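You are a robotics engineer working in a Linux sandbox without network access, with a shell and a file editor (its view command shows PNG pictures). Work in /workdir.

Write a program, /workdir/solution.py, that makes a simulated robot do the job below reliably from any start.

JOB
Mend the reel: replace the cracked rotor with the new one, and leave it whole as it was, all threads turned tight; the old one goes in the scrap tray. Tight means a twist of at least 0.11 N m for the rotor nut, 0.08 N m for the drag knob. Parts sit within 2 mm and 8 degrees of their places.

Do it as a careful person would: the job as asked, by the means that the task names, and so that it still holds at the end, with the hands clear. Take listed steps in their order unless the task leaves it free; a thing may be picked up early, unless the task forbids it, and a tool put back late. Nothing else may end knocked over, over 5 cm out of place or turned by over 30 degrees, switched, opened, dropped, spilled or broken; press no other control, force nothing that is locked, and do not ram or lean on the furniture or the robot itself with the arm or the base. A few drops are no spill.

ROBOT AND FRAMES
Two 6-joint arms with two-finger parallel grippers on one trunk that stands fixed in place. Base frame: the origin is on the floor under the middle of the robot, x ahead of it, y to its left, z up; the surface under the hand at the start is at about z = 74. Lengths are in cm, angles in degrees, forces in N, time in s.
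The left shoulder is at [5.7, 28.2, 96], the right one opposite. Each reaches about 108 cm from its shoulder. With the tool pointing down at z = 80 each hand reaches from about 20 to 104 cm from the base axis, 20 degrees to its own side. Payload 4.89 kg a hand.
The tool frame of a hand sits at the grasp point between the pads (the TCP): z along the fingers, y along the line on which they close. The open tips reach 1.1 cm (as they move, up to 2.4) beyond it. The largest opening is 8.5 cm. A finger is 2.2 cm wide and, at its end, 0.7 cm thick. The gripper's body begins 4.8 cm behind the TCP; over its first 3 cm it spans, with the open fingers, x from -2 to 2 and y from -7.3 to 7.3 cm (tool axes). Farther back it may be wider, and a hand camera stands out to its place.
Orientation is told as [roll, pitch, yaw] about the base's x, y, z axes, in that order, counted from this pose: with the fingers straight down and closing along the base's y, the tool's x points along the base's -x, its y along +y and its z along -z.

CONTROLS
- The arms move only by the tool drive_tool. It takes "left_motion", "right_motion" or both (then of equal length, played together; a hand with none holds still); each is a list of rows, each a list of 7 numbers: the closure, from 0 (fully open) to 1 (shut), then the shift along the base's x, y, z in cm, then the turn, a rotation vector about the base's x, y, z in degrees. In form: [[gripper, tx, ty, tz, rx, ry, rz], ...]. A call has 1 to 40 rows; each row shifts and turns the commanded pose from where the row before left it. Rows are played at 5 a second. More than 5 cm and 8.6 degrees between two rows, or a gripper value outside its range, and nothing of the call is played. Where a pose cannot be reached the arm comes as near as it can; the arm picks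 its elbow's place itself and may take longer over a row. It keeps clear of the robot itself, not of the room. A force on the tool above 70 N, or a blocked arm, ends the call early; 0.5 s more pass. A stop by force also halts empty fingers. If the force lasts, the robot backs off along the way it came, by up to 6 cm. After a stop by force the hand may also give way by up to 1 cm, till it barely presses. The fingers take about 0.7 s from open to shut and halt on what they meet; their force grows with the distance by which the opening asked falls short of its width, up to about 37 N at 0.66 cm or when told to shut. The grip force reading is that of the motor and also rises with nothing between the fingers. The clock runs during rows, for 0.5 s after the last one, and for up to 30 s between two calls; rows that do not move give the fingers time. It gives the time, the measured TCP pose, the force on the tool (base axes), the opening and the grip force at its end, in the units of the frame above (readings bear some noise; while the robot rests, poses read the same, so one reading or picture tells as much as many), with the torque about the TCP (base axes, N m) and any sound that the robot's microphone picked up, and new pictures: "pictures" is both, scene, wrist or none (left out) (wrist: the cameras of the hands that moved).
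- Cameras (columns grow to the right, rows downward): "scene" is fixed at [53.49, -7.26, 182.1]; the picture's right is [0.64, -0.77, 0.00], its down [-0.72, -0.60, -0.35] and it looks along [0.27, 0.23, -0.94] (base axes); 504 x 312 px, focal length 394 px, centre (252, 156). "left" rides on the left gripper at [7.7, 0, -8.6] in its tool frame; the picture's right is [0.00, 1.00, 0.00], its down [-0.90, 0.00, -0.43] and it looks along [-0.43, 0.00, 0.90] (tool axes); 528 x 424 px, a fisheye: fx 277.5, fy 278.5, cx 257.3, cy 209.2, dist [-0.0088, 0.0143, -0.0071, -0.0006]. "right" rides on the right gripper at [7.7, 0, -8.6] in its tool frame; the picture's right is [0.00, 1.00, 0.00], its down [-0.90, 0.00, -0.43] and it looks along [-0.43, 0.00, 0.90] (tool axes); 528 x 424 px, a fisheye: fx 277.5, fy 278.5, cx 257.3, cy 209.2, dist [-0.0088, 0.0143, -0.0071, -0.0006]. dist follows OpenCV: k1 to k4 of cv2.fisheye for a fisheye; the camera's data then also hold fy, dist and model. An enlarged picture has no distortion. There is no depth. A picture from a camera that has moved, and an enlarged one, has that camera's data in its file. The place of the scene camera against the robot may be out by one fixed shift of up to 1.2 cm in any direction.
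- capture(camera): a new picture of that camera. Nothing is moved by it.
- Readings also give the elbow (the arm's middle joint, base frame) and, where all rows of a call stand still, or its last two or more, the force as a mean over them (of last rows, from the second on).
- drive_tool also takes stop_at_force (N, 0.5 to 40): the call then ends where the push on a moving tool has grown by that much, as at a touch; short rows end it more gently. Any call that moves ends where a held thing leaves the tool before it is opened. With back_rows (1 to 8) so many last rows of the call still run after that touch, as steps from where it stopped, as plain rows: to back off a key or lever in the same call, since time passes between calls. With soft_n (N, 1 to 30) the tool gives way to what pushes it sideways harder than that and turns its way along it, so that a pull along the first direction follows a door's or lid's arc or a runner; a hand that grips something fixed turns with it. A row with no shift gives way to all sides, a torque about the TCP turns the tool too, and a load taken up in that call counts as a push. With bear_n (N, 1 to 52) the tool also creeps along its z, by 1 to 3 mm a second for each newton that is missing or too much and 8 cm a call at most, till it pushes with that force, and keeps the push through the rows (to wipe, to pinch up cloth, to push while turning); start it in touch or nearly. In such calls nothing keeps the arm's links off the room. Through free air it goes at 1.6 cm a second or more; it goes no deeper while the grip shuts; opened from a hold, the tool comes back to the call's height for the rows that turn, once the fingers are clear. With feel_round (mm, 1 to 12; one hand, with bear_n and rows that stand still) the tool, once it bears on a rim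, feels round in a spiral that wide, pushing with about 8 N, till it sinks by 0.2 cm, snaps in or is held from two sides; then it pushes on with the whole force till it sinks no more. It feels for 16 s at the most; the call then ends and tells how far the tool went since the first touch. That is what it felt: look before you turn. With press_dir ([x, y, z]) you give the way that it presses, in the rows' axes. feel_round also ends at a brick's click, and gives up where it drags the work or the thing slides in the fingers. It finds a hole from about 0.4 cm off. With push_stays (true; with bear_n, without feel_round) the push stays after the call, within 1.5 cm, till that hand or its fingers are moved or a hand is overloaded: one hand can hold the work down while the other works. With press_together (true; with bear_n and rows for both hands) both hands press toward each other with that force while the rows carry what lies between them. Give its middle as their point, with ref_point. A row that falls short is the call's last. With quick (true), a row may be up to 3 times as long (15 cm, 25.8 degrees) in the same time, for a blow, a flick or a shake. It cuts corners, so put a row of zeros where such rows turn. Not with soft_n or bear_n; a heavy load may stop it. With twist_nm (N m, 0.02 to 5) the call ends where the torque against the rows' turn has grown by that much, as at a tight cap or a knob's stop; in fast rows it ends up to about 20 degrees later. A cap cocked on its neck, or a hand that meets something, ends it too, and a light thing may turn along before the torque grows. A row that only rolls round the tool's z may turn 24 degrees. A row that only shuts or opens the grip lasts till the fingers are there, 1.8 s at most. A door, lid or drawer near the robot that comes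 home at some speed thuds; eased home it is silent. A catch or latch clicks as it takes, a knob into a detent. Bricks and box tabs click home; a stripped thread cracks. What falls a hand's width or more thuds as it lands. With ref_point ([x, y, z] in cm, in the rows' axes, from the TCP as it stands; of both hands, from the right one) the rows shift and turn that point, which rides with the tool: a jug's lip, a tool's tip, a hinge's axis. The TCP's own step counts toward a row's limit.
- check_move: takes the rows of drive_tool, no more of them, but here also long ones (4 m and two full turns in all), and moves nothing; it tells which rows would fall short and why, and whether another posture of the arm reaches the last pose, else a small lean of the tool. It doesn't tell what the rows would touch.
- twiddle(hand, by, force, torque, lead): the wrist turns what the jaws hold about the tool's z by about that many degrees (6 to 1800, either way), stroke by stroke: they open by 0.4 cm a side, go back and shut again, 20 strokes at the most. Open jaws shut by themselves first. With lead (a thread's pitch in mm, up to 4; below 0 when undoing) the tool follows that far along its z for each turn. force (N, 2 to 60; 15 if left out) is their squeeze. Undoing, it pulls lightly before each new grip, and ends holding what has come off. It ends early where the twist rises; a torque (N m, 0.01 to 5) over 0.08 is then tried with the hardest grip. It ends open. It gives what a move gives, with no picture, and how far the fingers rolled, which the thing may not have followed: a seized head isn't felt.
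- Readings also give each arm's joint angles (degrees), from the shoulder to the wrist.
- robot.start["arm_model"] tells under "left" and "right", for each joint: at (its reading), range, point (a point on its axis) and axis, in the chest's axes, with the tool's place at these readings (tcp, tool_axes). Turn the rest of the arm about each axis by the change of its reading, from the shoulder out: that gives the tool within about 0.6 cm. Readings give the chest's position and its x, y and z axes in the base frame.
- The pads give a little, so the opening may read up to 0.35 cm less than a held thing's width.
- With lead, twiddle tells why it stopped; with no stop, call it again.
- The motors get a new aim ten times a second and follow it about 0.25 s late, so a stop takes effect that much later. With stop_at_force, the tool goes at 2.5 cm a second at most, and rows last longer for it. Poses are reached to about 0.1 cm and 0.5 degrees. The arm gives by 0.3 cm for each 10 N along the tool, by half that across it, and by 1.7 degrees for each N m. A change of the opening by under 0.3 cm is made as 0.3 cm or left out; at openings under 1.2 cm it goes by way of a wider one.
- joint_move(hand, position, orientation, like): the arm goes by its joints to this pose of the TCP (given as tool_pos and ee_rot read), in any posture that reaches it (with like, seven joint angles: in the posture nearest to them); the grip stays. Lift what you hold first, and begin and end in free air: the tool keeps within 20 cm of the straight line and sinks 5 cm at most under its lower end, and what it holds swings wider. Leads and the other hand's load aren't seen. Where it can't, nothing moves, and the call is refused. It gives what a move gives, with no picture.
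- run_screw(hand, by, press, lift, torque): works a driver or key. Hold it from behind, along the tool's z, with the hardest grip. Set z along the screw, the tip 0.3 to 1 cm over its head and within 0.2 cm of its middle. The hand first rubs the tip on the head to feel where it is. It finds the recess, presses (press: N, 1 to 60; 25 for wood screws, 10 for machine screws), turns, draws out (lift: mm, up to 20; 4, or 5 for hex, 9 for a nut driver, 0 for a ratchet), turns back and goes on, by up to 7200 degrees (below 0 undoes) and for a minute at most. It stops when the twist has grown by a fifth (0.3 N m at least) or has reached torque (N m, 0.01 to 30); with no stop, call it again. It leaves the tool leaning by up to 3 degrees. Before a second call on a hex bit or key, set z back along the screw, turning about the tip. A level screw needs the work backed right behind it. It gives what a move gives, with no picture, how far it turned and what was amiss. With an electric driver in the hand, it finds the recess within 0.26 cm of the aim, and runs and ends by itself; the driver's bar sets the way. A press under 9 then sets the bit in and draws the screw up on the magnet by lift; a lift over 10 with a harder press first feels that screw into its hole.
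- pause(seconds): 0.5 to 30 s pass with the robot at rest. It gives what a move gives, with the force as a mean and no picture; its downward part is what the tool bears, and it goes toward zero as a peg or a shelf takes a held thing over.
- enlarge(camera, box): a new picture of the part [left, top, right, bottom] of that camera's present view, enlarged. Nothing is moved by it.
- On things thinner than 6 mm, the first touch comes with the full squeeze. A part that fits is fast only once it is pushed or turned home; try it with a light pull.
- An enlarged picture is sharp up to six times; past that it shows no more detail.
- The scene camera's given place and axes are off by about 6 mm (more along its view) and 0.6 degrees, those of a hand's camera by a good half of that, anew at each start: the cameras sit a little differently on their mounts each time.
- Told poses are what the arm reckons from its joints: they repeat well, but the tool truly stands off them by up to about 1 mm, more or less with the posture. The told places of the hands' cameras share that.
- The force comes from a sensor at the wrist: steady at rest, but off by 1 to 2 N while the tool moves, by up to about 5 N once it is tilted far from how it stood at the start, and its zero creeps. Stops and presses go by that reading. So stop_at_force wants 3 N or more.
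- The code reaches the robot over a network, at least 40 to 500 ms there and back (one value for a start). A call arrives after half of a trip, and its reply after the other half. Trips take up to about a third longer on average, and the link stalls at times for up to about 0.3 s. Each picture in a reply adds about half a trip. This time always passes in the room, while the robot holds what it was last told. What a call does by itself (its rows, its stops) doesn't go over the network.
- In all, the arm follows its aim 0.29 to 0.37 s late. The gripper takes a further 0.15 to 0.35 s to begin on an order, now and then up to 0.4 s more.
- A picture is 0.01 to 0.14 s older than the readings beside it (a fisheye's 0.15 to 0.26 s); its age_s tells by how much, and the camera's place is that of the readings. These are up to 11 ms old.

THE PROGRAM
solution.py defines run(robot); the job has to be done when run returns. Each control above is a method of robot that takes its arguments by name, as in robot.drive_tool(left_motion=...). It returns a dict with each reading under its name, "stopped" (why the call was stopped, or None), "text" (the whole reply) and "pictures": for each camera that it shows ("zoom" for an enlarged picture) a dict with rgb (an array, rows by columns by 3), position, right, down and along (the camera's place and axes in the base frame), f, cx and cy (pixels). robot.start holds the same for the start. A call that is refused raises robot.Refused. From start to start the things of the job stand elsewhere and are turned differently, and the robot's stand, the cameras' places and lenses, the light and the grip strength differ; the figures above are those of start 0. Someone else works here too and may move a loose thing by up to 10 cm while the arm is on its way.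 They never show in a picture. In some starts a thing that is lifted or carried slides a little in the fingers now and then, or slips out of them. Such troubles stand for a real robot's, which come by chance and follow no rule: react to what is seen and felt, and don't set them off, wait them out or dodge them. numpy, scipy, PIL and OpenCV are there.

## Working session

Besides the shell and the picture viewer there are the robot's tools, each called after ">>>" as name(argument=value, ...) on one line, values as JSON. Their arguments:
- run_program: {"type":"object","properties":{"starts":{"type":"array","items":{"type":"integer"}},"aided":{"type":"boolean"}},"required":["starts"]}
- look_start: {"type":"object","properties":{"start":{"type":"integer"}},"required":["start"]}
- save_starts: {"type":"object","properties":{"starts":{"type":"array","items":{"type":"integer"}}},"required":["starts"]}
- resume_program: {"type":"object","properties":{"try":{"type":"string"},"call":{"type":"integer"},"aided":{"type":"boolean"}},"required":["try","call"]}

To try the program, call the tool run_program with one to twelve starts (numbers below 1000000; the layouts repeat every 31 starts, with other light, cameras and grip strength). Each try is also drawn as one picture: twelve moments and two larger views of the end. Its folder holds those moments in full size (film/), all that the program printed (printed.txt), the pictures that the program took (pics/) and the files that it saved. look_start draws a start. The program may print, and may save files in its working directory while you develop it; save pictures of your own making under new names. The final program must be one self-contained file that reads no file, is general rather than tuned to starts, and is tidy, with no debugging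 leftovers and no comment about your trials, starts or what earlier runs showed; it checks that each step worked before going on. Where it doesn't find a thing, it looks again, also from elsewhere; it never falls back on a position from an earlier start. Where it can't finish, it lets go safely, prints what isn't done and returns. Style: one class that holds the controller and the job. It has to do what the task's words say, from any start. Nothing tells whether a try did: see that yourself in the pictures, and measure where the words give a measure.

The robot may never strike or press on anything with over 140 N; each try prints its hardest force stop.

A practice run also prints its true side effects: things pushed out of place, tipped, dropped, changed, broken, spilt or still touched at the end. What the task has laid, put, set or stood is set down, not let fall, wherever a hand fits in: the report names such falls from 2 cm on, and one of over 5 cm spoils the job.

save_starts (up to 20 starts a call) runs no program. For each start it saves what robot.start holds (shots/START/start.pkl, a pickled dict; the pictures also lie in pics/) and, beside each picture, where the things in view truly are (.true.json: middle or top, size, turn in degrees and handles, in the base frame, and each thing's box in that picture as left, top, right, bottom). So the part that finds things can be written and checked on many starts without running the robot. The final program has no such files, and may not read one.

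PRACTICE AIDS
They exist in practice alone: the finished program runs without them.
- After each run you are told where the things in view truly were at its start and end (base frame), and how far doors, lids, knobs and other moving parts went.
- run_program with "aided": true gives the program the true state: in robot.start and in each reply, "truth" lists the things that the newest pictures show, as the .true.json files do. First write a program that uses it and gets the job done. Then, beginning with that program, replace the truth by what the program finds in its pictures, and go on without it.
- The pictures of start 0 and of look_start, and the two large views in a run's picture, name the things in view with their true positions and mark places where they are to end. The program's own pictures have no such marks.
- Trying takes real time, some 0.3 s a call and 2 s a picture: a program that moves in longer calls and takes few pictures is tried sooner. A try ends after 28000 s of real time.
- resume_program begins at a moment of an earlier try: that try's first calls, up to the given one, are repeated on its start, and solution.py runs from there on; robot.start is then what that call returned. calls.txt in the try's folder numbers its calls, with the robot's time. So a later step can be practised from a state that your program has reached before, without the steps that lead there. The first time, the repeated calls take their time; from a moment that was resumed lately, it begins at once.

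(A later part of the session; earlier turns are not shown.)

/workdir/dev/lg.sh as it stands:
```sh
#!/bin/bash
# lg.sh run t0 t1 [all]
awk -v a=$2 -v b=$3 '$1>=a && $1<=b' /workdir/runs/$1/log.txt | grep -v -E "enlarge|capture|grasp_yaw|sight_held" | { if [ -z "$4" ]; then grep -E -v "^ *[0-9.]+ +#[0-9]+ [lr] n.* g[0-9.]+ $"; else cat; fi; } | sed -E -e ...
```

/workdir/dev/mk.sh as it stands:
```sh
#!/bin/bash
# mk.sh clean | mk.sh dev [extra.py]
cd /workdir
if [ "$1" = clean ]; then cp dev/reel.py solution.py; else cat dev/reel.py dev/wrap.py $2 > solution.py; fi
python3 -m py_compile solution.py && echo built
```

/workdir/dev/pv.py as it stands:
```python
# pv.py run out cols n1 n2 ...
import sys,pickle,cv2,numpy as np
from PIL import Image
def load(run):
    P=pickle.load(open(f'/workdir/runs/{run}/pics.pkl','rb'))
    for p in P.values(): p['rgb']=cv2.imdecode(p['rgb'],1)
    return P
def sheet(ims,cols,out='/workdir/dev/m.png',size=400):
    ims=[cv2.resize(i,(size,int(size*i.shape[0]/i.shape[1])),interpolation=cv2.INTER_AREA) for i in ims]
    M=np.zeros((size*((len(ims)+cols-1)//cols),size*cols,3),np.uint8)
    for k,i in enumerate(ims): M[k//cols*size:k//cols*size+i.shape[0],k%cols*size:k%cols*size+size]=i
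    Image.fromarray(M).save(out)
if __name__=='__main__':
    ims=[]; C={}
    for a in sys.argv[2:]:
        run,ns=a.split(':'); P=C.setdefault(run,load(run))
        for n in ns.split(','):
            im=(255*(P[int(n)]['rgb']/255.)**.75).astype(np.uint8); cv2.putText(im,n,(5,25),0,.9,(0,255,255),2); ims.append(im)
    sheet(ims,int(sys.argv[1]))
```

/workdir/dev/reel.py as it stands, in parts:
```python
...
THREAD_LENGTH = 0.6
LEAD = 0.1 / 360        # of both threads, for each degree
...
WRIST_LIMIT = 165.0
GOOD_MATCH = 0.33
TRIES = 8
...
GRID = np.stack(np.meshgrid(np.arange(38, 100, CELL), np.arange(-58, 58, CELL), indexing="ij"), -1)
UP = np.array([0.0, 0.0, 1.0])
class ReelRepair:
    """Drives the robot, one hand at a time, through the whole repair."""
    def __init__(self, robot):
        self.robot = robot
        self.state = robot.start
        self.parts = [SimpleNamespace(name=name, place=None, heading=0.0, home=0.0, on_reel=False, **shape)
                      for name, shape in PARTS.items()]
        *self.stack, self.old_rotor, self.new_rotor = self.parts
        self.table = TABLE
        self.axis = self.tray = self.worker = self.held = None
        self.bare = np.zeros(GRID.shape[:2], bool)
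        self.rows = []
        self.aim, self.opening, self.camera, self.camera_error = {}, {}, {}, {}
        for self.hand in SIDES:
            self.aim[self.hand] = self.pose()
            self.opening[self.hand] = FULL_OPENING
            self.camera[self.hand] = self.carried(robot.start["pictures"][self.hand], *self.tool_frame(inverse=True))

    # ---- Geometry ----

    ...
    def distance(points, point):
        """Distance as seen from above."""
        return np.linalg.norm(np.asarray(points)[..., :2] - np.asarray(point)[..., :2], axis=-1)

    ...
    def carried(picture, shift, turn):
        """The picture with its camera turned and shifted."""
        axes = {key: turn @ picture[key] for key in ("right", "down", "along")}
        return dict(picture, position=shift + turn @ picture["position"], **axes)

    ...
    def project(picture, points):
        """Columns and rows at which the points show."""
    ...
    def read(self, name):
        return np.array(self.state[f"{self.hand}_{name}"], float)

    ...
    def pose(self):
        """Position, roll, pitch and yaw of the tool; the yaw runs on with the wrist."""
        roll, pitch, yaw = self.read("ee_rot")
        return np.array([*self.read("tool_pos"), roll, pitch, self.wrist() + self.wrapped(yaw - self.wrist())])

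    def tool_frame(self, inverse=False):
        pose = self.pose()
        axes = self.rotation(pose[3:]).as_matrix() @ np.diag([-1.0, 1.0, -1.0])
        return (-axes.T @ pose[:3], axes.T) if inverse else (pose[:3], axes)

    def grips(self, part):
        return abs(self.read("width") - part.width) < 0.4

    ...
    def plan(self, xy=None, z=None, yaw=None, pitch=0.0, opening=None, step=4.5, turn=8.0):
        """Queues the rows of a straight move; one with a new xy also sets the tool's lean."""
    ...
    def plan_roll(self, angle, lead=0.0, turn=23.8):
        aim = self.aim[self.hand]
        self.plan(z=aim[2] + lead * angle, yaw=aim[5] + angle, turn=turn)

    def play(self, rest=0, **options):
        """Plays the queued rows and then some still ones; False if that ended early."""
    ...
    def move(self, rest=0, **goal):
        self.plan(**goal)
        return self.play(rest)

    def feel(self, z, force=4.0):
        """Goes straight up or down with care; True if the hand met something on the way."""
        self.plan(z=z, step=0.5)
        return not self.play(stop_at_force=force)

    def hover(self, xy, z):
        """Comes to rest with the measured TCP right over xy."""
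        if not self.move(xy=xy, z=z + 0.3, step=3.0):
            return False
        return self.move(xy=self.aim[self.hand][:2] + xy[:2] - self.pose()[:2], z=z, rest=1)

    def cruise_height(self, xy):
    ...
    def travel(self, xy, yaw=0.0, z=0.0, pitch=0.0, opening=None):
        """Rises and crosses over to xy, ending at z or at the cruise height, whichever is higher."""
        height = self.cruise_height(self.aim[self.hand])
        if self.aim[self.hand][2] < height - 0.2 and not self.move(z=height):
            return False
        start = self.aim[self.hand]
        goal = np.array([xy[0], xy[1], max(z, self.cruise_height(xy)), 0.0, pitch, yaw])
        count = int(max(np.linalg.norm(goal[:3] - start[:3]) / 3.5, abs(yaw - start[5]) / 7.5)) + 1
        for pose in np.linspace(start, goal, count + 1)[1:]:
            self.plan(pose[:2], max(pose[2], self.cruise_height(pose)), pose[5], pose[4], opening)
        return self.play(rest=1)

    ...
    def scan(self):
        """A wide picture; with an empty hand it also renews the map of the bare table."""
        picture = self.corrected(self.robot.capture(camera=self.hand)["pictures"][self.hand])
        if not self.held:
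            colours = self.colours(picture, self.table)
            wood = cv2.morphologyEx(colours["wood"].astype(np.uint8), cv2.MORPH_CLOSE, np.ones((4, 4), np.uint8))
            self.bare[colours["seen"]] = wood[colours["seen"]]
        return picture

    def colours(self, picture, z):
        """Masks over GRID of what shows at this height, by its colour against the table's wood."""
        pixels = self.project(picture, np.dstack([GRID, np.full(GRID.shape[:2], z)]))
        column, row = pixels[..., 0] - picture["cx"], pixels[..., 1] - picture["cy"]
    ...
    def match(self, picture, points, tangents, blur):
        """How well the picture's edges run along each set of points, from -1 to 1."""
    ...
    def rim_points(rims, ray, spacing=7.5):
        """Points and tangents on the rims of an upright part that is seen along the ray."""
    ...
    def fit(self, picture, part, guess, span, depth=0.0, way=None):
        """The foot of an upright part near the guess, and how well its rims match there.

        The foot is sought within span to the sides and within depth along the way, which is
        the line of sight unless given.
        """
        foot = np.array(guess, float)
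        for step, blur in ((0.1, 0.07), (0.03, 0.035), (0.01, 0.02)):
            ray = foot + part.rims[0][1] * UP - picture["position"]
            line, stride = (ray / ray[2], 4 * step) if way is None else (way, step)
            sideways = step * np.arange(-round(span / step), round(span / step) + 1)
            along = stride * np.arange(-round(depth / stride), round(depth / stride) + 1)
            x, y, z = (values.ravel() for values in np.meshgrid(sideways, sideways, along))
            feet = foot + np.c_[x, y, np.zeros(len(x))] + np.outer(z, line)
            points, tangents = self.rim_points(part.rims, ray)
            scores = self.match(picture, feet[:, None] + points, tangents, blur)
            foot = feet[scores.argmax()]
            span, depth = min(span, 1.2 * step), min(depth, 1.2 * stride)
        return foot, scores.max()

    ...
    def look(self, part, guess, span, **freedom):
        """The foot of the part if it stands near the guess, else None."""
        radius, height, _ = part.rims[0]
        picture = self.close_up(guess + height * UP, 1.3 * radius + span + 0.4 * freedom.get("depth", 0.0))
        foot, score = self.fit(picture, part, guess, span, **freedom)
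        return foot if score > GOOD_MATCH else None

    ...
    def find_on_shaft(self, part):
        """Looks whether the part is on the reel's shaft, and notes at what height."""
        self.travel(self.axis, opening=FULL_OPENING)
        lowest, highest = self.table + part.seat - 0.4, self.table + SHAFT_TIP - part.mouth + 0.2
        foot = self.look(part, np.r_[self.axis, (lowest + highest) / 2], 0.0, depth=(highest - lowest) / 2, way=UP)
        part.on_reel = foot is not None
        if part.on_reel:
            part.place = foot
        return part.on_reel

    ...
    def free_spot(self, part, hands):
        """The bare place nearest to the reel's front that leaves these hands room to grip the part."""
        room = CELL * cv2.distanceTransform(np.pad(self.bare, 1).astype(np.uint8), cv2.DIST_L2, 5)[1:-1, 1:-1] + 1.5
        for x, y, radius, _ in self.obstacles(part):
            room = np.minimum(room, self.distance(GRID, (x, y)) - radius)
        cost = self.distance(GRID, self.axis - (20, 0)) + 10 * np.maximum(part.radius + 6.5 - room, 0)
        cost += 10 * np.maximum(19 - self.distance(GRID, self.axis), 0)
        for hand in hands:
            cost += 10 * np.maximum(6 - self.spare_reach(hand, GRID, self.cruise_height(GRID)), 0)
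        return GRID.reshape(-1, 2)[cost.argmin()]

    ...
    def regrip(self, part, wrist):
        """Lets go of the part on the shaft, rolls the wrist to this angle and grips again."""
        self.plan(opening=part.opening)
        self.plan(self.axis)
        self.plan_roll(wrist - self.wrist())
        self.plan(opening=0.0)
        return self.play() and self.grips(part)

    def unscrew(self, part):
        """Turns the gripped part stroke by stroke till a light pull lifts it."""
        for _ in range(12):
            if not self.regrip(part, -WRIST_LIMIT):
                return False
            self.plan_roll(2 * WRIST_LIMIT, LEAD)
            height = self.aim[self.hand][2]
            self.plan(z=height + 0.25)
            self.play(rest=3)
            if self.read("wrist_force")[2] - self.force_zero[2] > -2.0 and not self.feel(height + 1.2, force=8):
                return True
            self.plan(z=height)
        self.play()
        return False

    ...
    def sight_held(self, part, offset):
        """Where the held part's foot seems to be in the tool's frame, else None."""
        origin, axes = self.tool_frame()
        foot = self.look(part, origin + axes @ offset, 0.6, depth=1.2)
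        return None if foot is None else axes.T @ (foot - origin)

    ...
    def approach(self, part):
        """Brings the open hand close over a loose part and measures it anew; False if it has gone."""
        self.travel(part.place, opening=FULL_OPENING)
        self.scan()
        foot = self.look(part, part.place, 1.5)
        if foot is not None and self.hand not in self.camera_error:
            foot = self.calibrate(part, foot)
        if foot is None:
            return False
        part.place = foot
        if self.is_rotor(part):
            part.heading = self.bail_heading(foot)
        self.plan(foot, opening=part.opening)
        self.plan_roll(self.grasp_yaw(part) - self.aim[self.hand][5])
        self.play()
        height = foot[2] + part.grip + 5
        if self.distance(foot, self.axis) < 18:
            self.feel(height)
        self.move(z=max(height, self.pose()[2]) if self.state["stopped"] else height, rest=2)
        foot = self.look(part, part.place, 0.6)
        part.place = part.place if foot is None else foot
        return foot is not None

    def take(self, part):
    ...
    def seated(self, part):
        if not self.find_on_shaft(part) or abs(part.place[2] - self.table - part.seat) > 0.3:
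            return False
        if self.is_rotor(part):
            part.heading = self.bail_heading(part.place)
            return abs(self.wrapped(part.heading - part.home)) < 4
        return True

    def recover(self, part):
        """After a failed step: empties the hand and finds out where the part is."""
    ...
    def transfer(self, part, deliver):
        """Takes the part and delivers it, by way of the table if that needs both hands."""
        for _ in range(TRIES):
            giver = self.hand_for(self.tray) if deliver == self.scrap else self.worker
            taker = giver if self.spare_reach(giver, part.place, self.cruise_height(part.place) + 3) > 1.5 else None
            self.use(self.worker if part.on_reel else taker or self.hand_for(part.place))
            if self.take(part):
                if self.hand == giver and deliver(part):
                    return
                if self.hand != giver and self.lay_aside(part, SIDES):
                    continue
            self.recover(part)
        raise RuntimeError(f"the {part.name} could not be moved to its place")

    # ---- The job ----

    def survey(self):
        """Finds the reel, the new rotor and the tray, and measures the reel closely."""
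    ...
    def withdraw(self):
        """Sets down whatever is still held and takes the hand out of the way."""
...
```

View /workdir/dev/m.png

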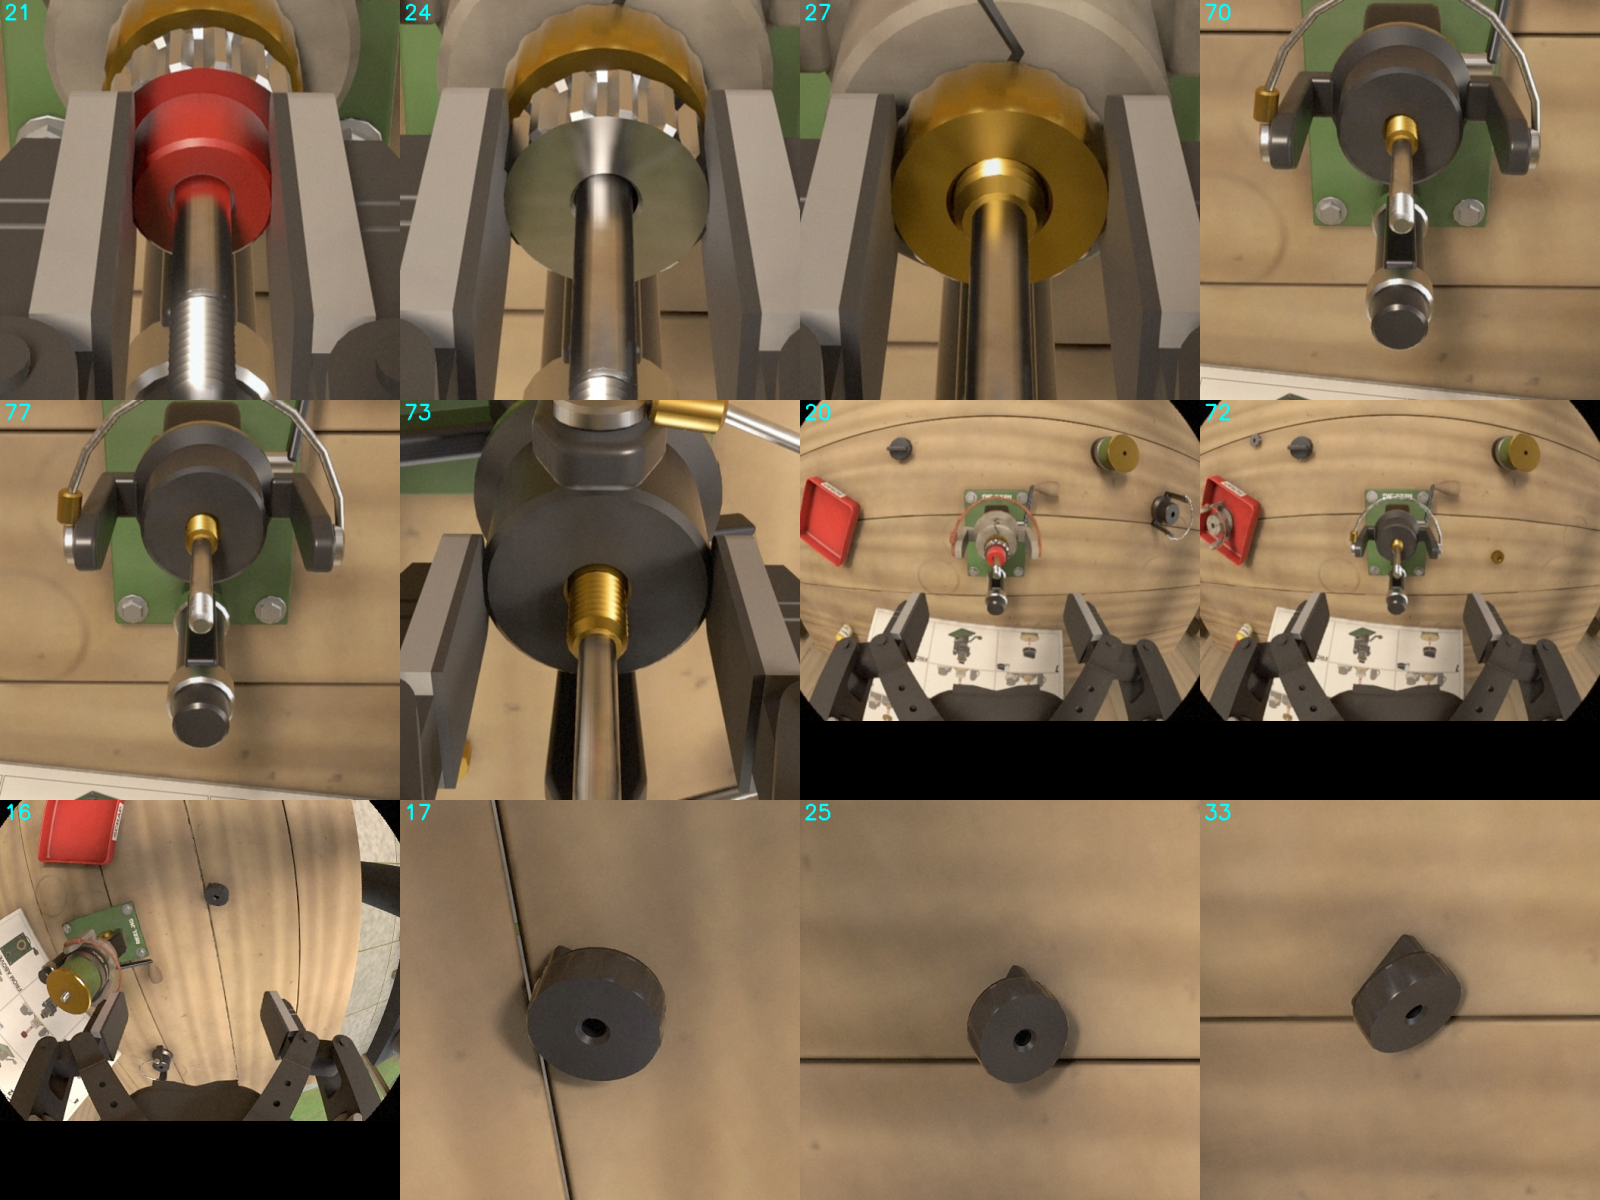

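```bash
cd /workdir; cat > dev/t2.py <<'E'
import sys; sys.path.insert(0,'/workdir/dev')
from pv import *; import reel; from reel import *
class Fake:
    def __init__(s,n=0): s.start=pickle.load(open(f'/workdir/shots/{n}/start.pkl','rb'))
j=ReelRepair(Fake()); PT={p.name:p for p in j.parts}
def draw(pic,P,col=(0,255,255),im=None):
    im=(255*(pic['rgb']/255.)**.75).astype(np.uint8) if im is None else im
    for u,v in j.project(pic,P): cv2.circle(im,(int(u*16),int(v*16)),22,col,-1,cv2.LINE_AA,4)
    return im
if __name__=='__main__':
  P=load('011_start1'); ims=[]
  for n,name in ((21,'spool spacer'),(24,'click wheel'),(27,'rotor nut'),(77,'new rotor')):
    p=PT[name]; g=np.array([82.02,14.96,74.03+p.seat]); pic=P[n]
    f,s=j.fit(pic,p,g,0.12); ray=f-pic['position']; print(n,np.round(f-g,2),s)
    for blur in (.07,.035,.02):
        print('  ',blur,[round(float(j.match(pic,(f+j.rim_points([r],ray)[0])[None],j.rim_points([r],ray)[1],blur)[0]),2) for r in p.rims])
    ims.append(draw(pic,f+j.rim_points(p.rims,ray)[0]))
  sheet(ims,2,size=528)
E
python3 dev/t2.py
```

```text
21 [ 0.08 -0.01  0.  ] 0.36933136884274326
   0.07 [0.26, 0.28, 0.05, -0.06, 0.5]
   0.035 [0.45, 0.4, 0.2, 0.12, 0.68]
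   0.02 [0.5, 0.45, 0.18, 0.22, 0.7]
24 [0.11 0.   0.  ] 0.31711179256377564
   0.07 [0.16, 0.16, 0.13]
   0.035 [0.3, 0.19, 0.24]
   0.02 [0.41, 0.25, 0.3]
27 [0.1 0.  0. ] 0.37043758604489035
   0.07 [0.37, 0.23, -0.06]
   0.035 [0.46, 0.33, 0.1]
   0.02 [0.49, 0.39, 0.23]
77 [0.03 0.1  0.  ] 0.4221542476835805
   0.07 [0.48, 0.47, 0.51]
   0.035 [0.46, 0.49, 0.45]
   0.02 [0.42, 0.44, 0.4]
```

View /workdir/dev/m.png

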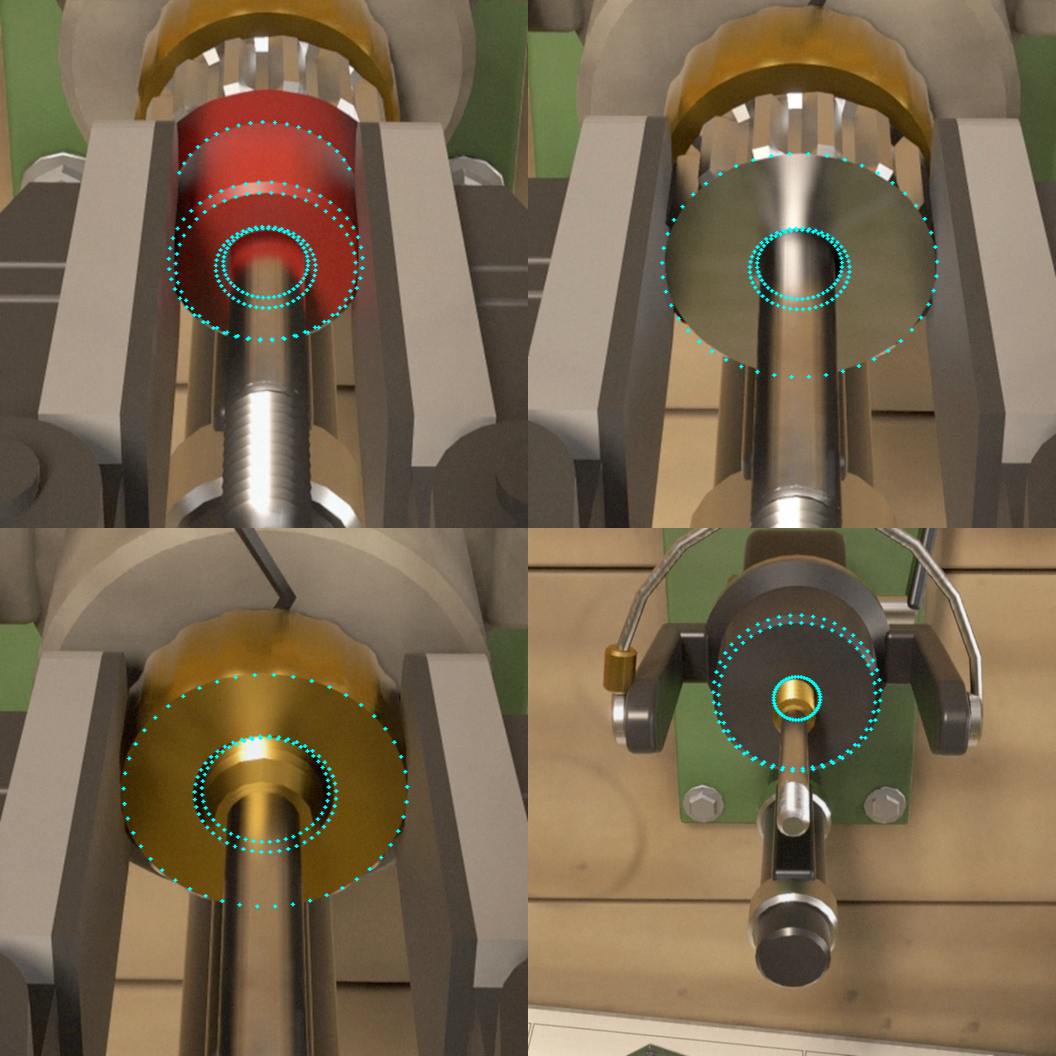

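```bash
cd /workdir; python3 - <<'E'
s=open('dev/reel.py').read()
def rep(a,b):
    global s
    assert s.count(a)==1,(s.count(a),a)
    s=s.replace(a,b)
rep("""            self.camera[self.hand] = self.carried(robot.start["pictures"][self.hand], *self.tool_frame(inverse=True))
""","""            self.camera[self.hand] = self.carried(robot.start["pictures"][self.hand], *self.tool_frame(inverse=True))
            self.map_table(robot.start["pictures"][self.hand])
""")
rep("""        if not self.held:
            colours = self.colours(picture, self.table)
            wood = cv2.morphologyEx(colours["wood"].astype(np.uint8), cv2.MORPH_CLOSE, np.ones((4, 4), np.uint8))
            self.bare[colours["seen"]] = wood[colours["seen"]]
        return picture
""","""        if not self.held:
            self.map_table(picture)
        return picture

    def map_table(self, picture):
        colours = self.colours(picture, self.table)
        wood = cv2.morphologyEx(colours["wood"].astype(np.uint8), cv2.MORPH_CLOSE, np.ones((5, 5), np.uint8))
        self.bare[colours["seen"]] = wood[colours["seen"]]
""")
rep("""        self.plan(z=z, step=0.5)
""","""        self.aim[self.hand][2] = self.pose()[2]
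        self.plan(z=z, step=0.5)
""")
rep("""        return self.move(xy=self.aim[self.hand][:2] + xy[:2] - self.pose()[:2], z=z, rest=1)
""","""        self.aim[self.hand][:3] = self.pose()[:3]
        return self.move(xy=xy, z=z, rest=1)
""")
rep("""        count = int(max(np.linalg.norm(goal[:3] - start[:3]) / 3.5, abs(yaw - start[5]) / 7.5)) + 1
""","""        if np.abs(goal - start).max() < 0.3 and opening in (None, self.opening[self.hand]):
            return True
        count = int(max(np.linalg.norm(goal[:3] - start[:3]) / 3.5, abs(yaw - start[5]) / 7.5)) + 1
""")
rep("""        foot = np.array(guess, float)
        for step, blur""","""        foot, rims = np.array(guess, float), part.rims
        if self.axis is not None and self.distance(guess, self.axis) < 0.5 and guess[2] + rims[0][1] < self.table + 17.5:
            rims = [(radius, height, min(arc, 150 if radius > 0.7 else 75)) for radius, height, arc in rims]
        for step, blur""")
rep("points, tangents = self.rim_points(part.rims, ray)\n","points, tangents = self.rim_points(rims, ray)\n")
rep("""        foot = self.look(part, np.r_[self.axis, (lowest + highest) / 2], 0.0, depth=(highest - lowest) / 2, way=UP)
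        part.on_reel = foot is not None
        if part.on_reel:
            part.place = foot
""","""        foot = self.look(part, np.r_[self.axis, self.table + part.seat], 0.2)
        if foot is None:
            foot = self.look(part, np.r_[self.axis, (lowest + highest) / 2], 0.1, depth=(highest - lowest) / 2, way=UP)
        part.on_reel = foot is not None
        if part.on_reel:
            part.place = np.r_[self.axis, foot[2]]
""")
rep("""        cost += 10 * np.maximum(19 - self.distance(GRID, self.axis), 0)
""","""        cost += 10 * np.maximum(19 - self.distance(GRID, self.axis), 0) + 10 * np.maximum(GRID[..., 0] - self.axis[0] + 4, 0)
""")
rep("""        self.plan(opening=0.0)
        return self.play() and self.grips(part)
""","""        self.plan(opening=0.0)
        done = self.play()
        self.aim[self.hand][2] = self.pose()[2]
        return done and self.grips(part)
""")
rep("""        for _ in range(12):
            if not self.regrip(part, -WRIST_LIMIT):
                return False
            self.plan_roll(2 * WRIST_LIMIT, LEAD)
            height = self.aim[self.hand][2]
            self.plan(z=height + 0.25)
            self.play(rest=3)
            if self.read("wrist_force")[2] - self.force_zero[2] > -2.0 and not self.feel(height + 1.2, force=8):
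                return True
            self.plan(z=height)
""","""        height = part.place[2] + part.grip
        for stroke in range(12):
            if not self.regrip(part, -WRIST_LIMIT):
                return False
            self.plan_roll(2 * WRIST_LIMIT, LEAD)
            height = min(height + 2 * WRIST_LIMIT * LEAD, self.table + part.seat + THREAD_LENGTH + part.grip)
            self.plan(z=self.aim[self.hand][2] + 0.25)
            self.play(rest=3)
            if self.read("wrist_force")[2] - self.force_zero[2] > -2.0 and not self.feel(height + 1.2, force=8):
                return True
            self.plan(z=height - 0.04)
""")
rep("""        foot = self.look(part, part.place, 0.6)
        self.hold = SimpleNamespace(offset=axes.T @ ((part.place if foot is None else foot) - origin))
        self.hold.sight = self.sight_held(part, self.hold.offset)
""","""        foot = None if part.on_reel else self.look(part, part.place, 0.6)
        self.hold = SimpleNamespace(offset=axes.T @ ((part.place if foot is None else foot) - origin))
        self.hold.sight = self.hold.offset if part.on_reel else self.sight_held(part, self.hold.offset)
""")
rep("""        if not self.find_on_shaft(part) or abs(part.place[2] - self.table - part.seat) > 0.3:
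""","""        if not self.find_on_shaft(part) or abs(part.place[2] - self.table - part.seat) > 0.4:
""")
rep("""            self.recover(part)
        raise""","""            self.recover(part)
            if deliver == self.lay_aside and not part.on_reel:
                return
        raise""")
rep("GOOD_MATCH = 0.33","GOOD_MATCH = 0.31")
open('dev/reel.py','w').write(s)
E
cat > dev/x1.py <<'E'
def MAIN(job):
    job.survey(); k=job.stack[0]
    job.transfer(k,job.lay_aside); job.transfer(k,job.mount); job.withdraw()
E
dev/mk.sh dev dev/x1.py
```

```text
built
```

>>> run_program(starts=[5,8], aided=true)

```text
start 5: the program ran to its end; ended at 334 s after 217 calls; force stops 0; side effects: none; picture: runs/012_start5/film.png
truly, at the start (base frame, cm): rotor middle [86.2, 30.4, 77.1], turned -24.0 degrees; spool middle [82.0, -5.0, 89.2], turned -90.0 degrees; drag knob middle [82.0, -5.0, 93.7], turned -90.0 degrees; cracked rotor middle [80.7, -5.0, 86.3], turned -90.0 degrees; scrap top [64.0, -24.7, 74.4], turned -114.0 degrees; scrap tray middle [64.0, -24.7, 75.5], turned -114.0 degrees
truly, at the end (base frame, cm): rotor middle [86.2, 30.4, 77.1], turned -24.0 degrees; spool middle [82.0, -5.0, 89.2], turned -102.0 degrees; drag knob middle [82.0, -5.0, 93.7], turned -24.0 degrees; cracked rotor middle [80.7, -5.0, 86.3], turned -90.0 degrees; scrap top [64.0, -24.7, 74.4], turned -114.0 degrees; scrap tray middle [64.0, -24.7, 75.5], turned -114.0 degrees
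sim time 333.6 calls 217

start 8: the program ran to its end; ended at 238 s after 96 calls; force stops 0; side effects: none; picture: runs/012_start8/film.png
truly, at the start (base frame, cm): rotor middle [70.5, 26.2, 77.1], turned -163.0 degrees; spool middle [87.0, 15.0, 89.2], turned -90.0 degrees; drag knob middle [87.0, 15.0, 93.7], turned -90.0 degrees; cracked rotor middle [85.7, 15.0, 86.3], turned -90.0 degrees; scrap top [80.3, -4.6, 74.4], turned -53.0 degrees
truly, at the end (base frame, cm): rotor middle [70.5, 26.2, 77.1], turned -163.0 degrees; spool middle [87.0, 15.0, 89.2], turned -90.0 degrees; drag knob middle [87.0, 15.0, 93.7], turned 59.0 degrees; cracked rotor middle [85.7, 15.0, 86.3], turned -90.0 degrees; scrap top [80.3, -4.6, 74.4], turned -53.0 degrees
sim time 237.5 calls 96
```

```bash
cd /workdir; dev/lg.sh 012_start8 120 400 all | cut -c1-140 | sed -E 's/ e\[[^]]*\]//; s/ g[0-9.]+//' | tail -48; echo; dev/lg.sh 012_start5 120 400 | cut -c1-150 | head -70
```

```text
 141.3 > mount (drag knob) 
 142.6 #64 l n3 p[65.84,12.23,87.91] r[0.0,0.3,-0.4] F[-0.5,0.1,-0.5] Mz0.0 w3.75 
 145.4 #65 l n10 p[87.0,15.11,97.89] r[0.0,0.2,-0.4] F[-0.5,0.2,-0.3] Mz0.0 w3.75 
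 147.7 #66 l n8 p[86.99,15.1,97.89] r[0.1,0.2,155.8] F[-0.8,-0.1,-0.5] Mz0.0 w3.75 
 147.7 > has_slid (drag knob) 
 147.7 < fit (drag knob,[86.93,15.11,95.38],0.60) {depth=1.20} -> ([86.83,15.16,95.14],0.50) T drag knob [87.0,15.0] z95.4 hd330.0 tilt0
 147.7 < has_slid -> False 
 147.7 > slide_on (drag knob) 
 149.0 #68 l n1 p[87.11,15.06,96.57] r[0.1,0.2,155.7] F[-0.6,0.0,0.2] Mz0.0 w3.75 
 150.2 #69 l n2 p[87.0,15.06,96.26] r[0.1,0.2,155.7] F[-0.1,-0.5,-0.2] Mz0.0 w3.75 
 151.7 #70 l n3 sf5 p[87.03,15.07,95.58] r[0.1,0.2,155.7] F[-0.1,-0.1,0.6] Mz0.0 w3.75 stop 3  FORCE
 151.7 < slide_on -> True 
 151.7 > screw_on (drag knob) 
 152.7 #71 l n1 p[87.03,15.07,95.58] r[0.1,0.2,155.7] F[-0.2,0.1,2.6] Mz0.0 w3.75 
 156.2 #72 l n14 {'twist_nm': 0.15} p[87.03,15.06,95.47] r[0.0,0.3,-174.4] F[-0.8,-0.1,4.6] Mz0.02 w3.75 
 162.1 #73 l n17 p[87.0,15.07,95.29] r[0.1,-0.2,156.1] F[-0.4,-0.1,0.7] Mz0.0 w3.75 
 165.7 #74 l n14 {'twist_nm': 0.15} p[87.01,15.06,95.21] r[0.1,-0.3,-174.6] F[-0.4,-0.1,0.3] Mz0.01 w3.75 
 172.0 #75 l n17 p[87.02,15.06,95.18] r[0.1,-0.3,155.7] F[-0.8,0.3,-0.2] Mz-0.01 w3.75 
 175.5 #76 l n14 {'twist_nm': 0.15} p[87.0,15.07,95.08] r[0.1,-0.3,-174.5] F[-0.2,0.2,2.5] Mz0.01 w3.75 
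 181.5 #77 l n17 p[86.99,15.07,95.06] r[0.0,-0.3,156.0] F[-0.5,-0.7,0.3] Mz0.01 w3.75 
 185.0 #78 l n14 {'twist_nm': 0.15} p[87.01,15.06,94.97] r[0.0,-0.3,-174.6] F[-0.4,-0.1,2.9] Mz0.0 w3.75 
 190.9 #79 l n17 p[87.01,15.07,94.91] r[0.1,-0.2,155.9] F[-0.5,-0.2,0.0] Mz0.0 w3.75 
 194.5 #80 l n14 {'twist_nm': 0.15} p[87.04,15.06,94.8] r[0.0,-0.2,-174.7] F[-0.9,0.7,3.1] Mz0.01 w3.75 
 200.0 #81 l n17 p[87.03,15.06,94.77] r[0.1,-0.2,156.0] F[-0.9,-1.4,0.2] Mz0.01 w3.75 
 209.6 #82 l n40 {'twist_nm': 0.06} p[87.01,15.05,94.69] r[0.1,-0.2,-174.4] F[-1.0,0.0,-2.2] Mz-0.03 w3.73 
 215.8 #83 l n17 p[87.04,15.06,94.88] r[0.1,-0.2,155.5] F[-1.3,-2.0,0.1] Mz-0.01 w3.75 
 221.4 #84 l n40 {'twist_nm': 0.06} p[87.01,15.06,94.83] r[0.1,-0.2,-5.3] F[0.1,0.7,0.3] Mz-0.09 w3.75 stop 22  TW
 223.2 #85 l n1 p[87.01,15.06,94.83] r[0.1,-0.2,-7.9] F[-0.1,0.0,1.9] Mz0.09 w3.75 
 224.2 #86 l n1 p[87.01,15.07,94.83] r[0.1,-0.2,-10.8] F[0.2,0.0,2.4] Mz0.12 w3.75 
 225.1 #87 l n1 p[87.01,15.07,94.83] r[0.1,-0.2,-14.0] F[-0.4,-0.1,2.2] Mz0.14 w3.75 
 226.0 #88 l n1 p[87.01,15.07,94.83] r[0.1,-0.2,-16.9] F[-0.3,-0.3,2.1] Mz0.14 w3.75 
 227.0 #89 l n1 p[87.01,15.07,94.83] r[0.1,-0.2,-20.2] F[0.0,0.0,2.2] Mz0.15 w3.75 
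 228.0 #90 l n1 p[87.01,15.07,94.83] r[0.1,-0.2,-22.1] F[0.4,0.1,2.3] Mz0.65 w3.75 
 228.0 < screw_on -> True 
 229.3 #91 l n1 p[87.01,15.06,94.73] r[0.1,-0.2,-23.1] F[-0.4,0.2,-0.3] Mz0.0 w5.05 
 230.5 #92 l n2 p[87.01,15.06,97.88] r[0.1,-0.2,-23.1] F[-0.5,0.6,-0.3] Mz0.0 w5.05 
 230.5 > seated (drag knob) 
 230.5 > find_on_shaft (drag knob) 
 232.2 #93 l n5 p[87.01,15.05,97.88] r[0.1,-0.2,-0.1] F[-0.1,0.0,0.0] Mz-0.01 w8.53 
 232.2 < fit (drag knob,[87.03,15.09,92.49],0.20) -> ([87.06,15.09,92.49],0.54) T drag knob [87.0,15.0] z92.5 hd329.0 tilt0
 232.2 < find_on_shaft -> True 
 232.2 < seated -> True 
 232.2 < mount -> True 
 232.2 < transfer -> None 
 232.2 > withdraw () 
 233.5 #95 l n1 p[87.01,15.06,97.89] r[0.1,-0.2,-0.2] F[-0.1,0.0,-0.2] Mz-0.01 w8.53 
 237.5 #96 l n16 p[47.98,46.0,110.04] r[0.1,0.0,0.3] F[-0.3,-0.2,-0.3] Mz-0.01 w8.53 
 237.5 < withdraw -> None 

 120.6 > set_down (drag knob,[62.0,-5.0],73.95) 
 121.5 #48 r n2 p[62.03,-5.08,83.41] e[0.03,-0.08,-0.0] r[-0.3,0.3,-0.4] F[0.7,0.7,0.1] Mz0.0 w1.23 g1.5 heard: thud | stop 2  LEFT
 121.5 < set_down -> False 
 121.5 < lay_aside -> False 
 121.5 > recover (drag knob) 
 124.4 > find (drag knob) 
 125.7 > spot (drag knob,73.95) 
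 125.7 < fit (drag knob,[61.25,-4.75,73.95],0.60) -> ([61.33,-4.78,73.95],0.52) T drag knob [61.3,-4.7] z74.0 hd66.0 tilt0
 125.7 < spot -> [61.33,-4.78,73.95] 
 125.7 < find -> None 
 125.7 < recover -> None 
 125.7 < transfer -> None 
 125.7 > transfer (drag knob,g) 
 125.7 > take (drag knob) 
 125.7 > approach (drag knob) 
 127.2 < fit (drag knob,[61.33,-4.78,73.95],1.50) -> ([61.3,-4.77,73.95],0.54) T drag knob [61.3,-4.7] z74.0 hd66.0 tilt0
 131.0 < fit (drag knob,[61.3,-4.77,73.95],0.60) -> ([61.3,-4.71,73.95],0.65) T drag knob [61.3,-4.7] z74.0 hd66.0 tilt0
 131.0 < approach -> True 
 137.8 < fit (drag knob,[61.3,-4.71,73.95],0.60) -> ([61.3,-4.7,73.95],0.57) T drag knob [61.3,-4.7] z74.0 hd66.0 tilt0
 137.8 < fit (drag knob,[61.3,-4.7,73.95],0.60) {depth=1.20} -> ([61.38,-4.69,73.83],0.62) T drag knob [61.3,-4.7] z74.0 hd66.0 tilt0
 139.6 < take -> True {offset=[0.0,-0.01,2.35],sight=[-0.08,-0.0,2.47],turn=-0.10}
 139.6 > mount (drag knob) 
 146.2 > has_slid (drag knob) 
 146.2 < fit (drag knob,[82.03,-5.0,95.64],0.60) {depth=1.20} -> ([81.92,-5.06,95.48],0.64) T drag knob [82.0,-5.0] z95.7 hd247.0 tilt0
 146.2 < has_slid -> False 
 146.2 > slide_on (drag knob) 
 149.9 #73 r n3 sf5 p[81.97,-5.04,95.36] e[-0.04,0.01,0.46] r[-0.1,-0.1,-178.1] F[0.3,0.8,1.0] Mz0.01 w3.76 g27.3 stop 3  FORCE
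 149.9 < slide_on -> True 
 149.9 > screw_on (drag knob) 
 200.8 #85 r n40 {'twist_nm': 0.06} p[82.02,-5.01,94.56] e[0.01,0.03,0.06] r[0.0,0.0,98.0] F[-0.5,1.3,0.1] Mz-0.06 w3.76 g27.5 stop 11  TWIST
 207.2 #92 r n28 {'twist_nm': 0.06} p[82.02,-5.01,94.56] e[0.0,0.0,0.07] r[0.0,0.0,79.1] F[-0.1,0.6,0.6] Mz-0.09 w3.76 g27.4 stop 2  TWIST
 211.8 #97 r n26 {'twist_nm': 0.06} p[82.03,-5.01,94.56] e[0.01,0.0,0.06] r[0.0,0.0,66.3] F[-0.1,0.5,0.1] Mz-0.07 w3.76 g27.5 stop 2  TWIST
 216.3 #102 r n25 {'twist_nm': 0.06} p[82.03,-5.01,94.56] e[0.0,0.0,0.06] r[0.0,0.0,53.4] F[0.0,0.7,0.2] Mz-0.08 w3.76 g27.5 stop 2  TWIST
 222.1 #108 r n23 {'twist_nm': 0.06} p[82.03,-5.02,94.55] e[0.0,-0.01,0.05] r[0.0,0.1,32.8] F[0.1,0.6,0.0] Mz-0.06 w3.76 g27.2 stop 3  TWIST
 238.7 #126 r n16 {'twist_nm': 0.06} p[82.04,-5.03,94.55] e[0.01,-0.01,0.05] r[-0.1,0.1,-18.7] F[-0.1,0.8,0.4] Mz-0.1 w3.8 g27.4 stop 2  TWIST
 244.4 #132 r n14 {'twist_nm': 0.06} p[82.03,-5.03,94.55] e[-0.01,0.0,0.04] r[-0.1,0.1,-33.9] F[-0.2,0.6,0.0] Mz-0.08 w3.8 g27.4 stop 2  TWIST
 248.9 #137 r n13 {'twist_nm': 0.06} p[82.03,-5.03,94.54] e[0.0,0.0,0.02] r[-0.1,0.1,-46.7] F[0.1,0.5,-0.1] Mz-0.09 w3.8 g27.9 stop 2  TWIST
 261.7 #151 r n8 {'twist_nm': 0.06} p[82.02,-5.04,94.56] e[-0.01,-0.01,0.05] r[0.0,0.1,-86.3] F[-0.3,0.6,0.1] Mz-0.04 w3.8 g27.9 stop 2  TWIST
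 266.4 #156 r n6 {'twist_nm': 0.06} p[82.02,-5.04,94.55] e[0.0,0.0,0.01] r[-0.1,0.1,-99.4] F[-0.1,0.7,-0.1] Mz-0.06 w3.76 g27.4 stop 2  TWIST
 291.0 #176 r n38 {'twist_nm': 0.06} p[82.03,-5.02,94.57] e[0.02,0.02,0.08] r[0.2,0.0,116.0] F[0.0,0.5,0.3] Mz-0.06 w3.72 g27.4 stop 9  TWIST
 295.7 #181 r n31 {'twist_nm': 0.06} p[82.03,-5.03,94.58] e[0.0,-0.01,0.08] r[0.3,0.0,100.1] F[-0.3,0.6,0.3] Mz-0.06 w3.72 g27.7 stop 3  TWIST
 301.2 #186 r n29 {'twist_nm': 0.06} p[82.03,-5.03,94.57] e[0.0,0.0,0.06] r[0.2,0.0,63.4] F[0.0,0.9,-0.3] Mz-0.07 w3.72 g27.1 stop 5  TWIST
 305.9 #191 r n24 {'twist_nm': 0.06} p[82.03,-5.03,94.57] e[0.0,0.0,0.06] r[0.3,-0.1,48.6] F[0.1,0.6,-0.1] Mz-0.07 w3.72 g27.1 stop 2  TWIST
 311.5 #197 r n22 {'twist_nm': 0.06} p[82.03,-5.04,94.57] e[0.0,-0.01,0.05] r[0.4,-0.3,31.8] F[0.1,0.6,0.2] Mz-0.06 w3.68 g27.6 stop 2  TWIST
 324.6 < screw_on -> True 
 327.0 > seated (drag knob) 
 327.0 > find_on_shaft (drag knob) 
 328.3 < fit (drag knob,[82.01,-5.04,92.45],0.20) -> ([82.0,-5.04,92.45],0.58) T drag knob [82.0,-5.0] z92.5 hd246.0 tilt0
 328.3 < find_on_shaft -> True 
 328.3 < seated -> True 
 328.3 < mount -> True 
 328.3 < transfer -> None 
 328.3 > withdraw () 
 333.6 < withdraw -> None 
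```

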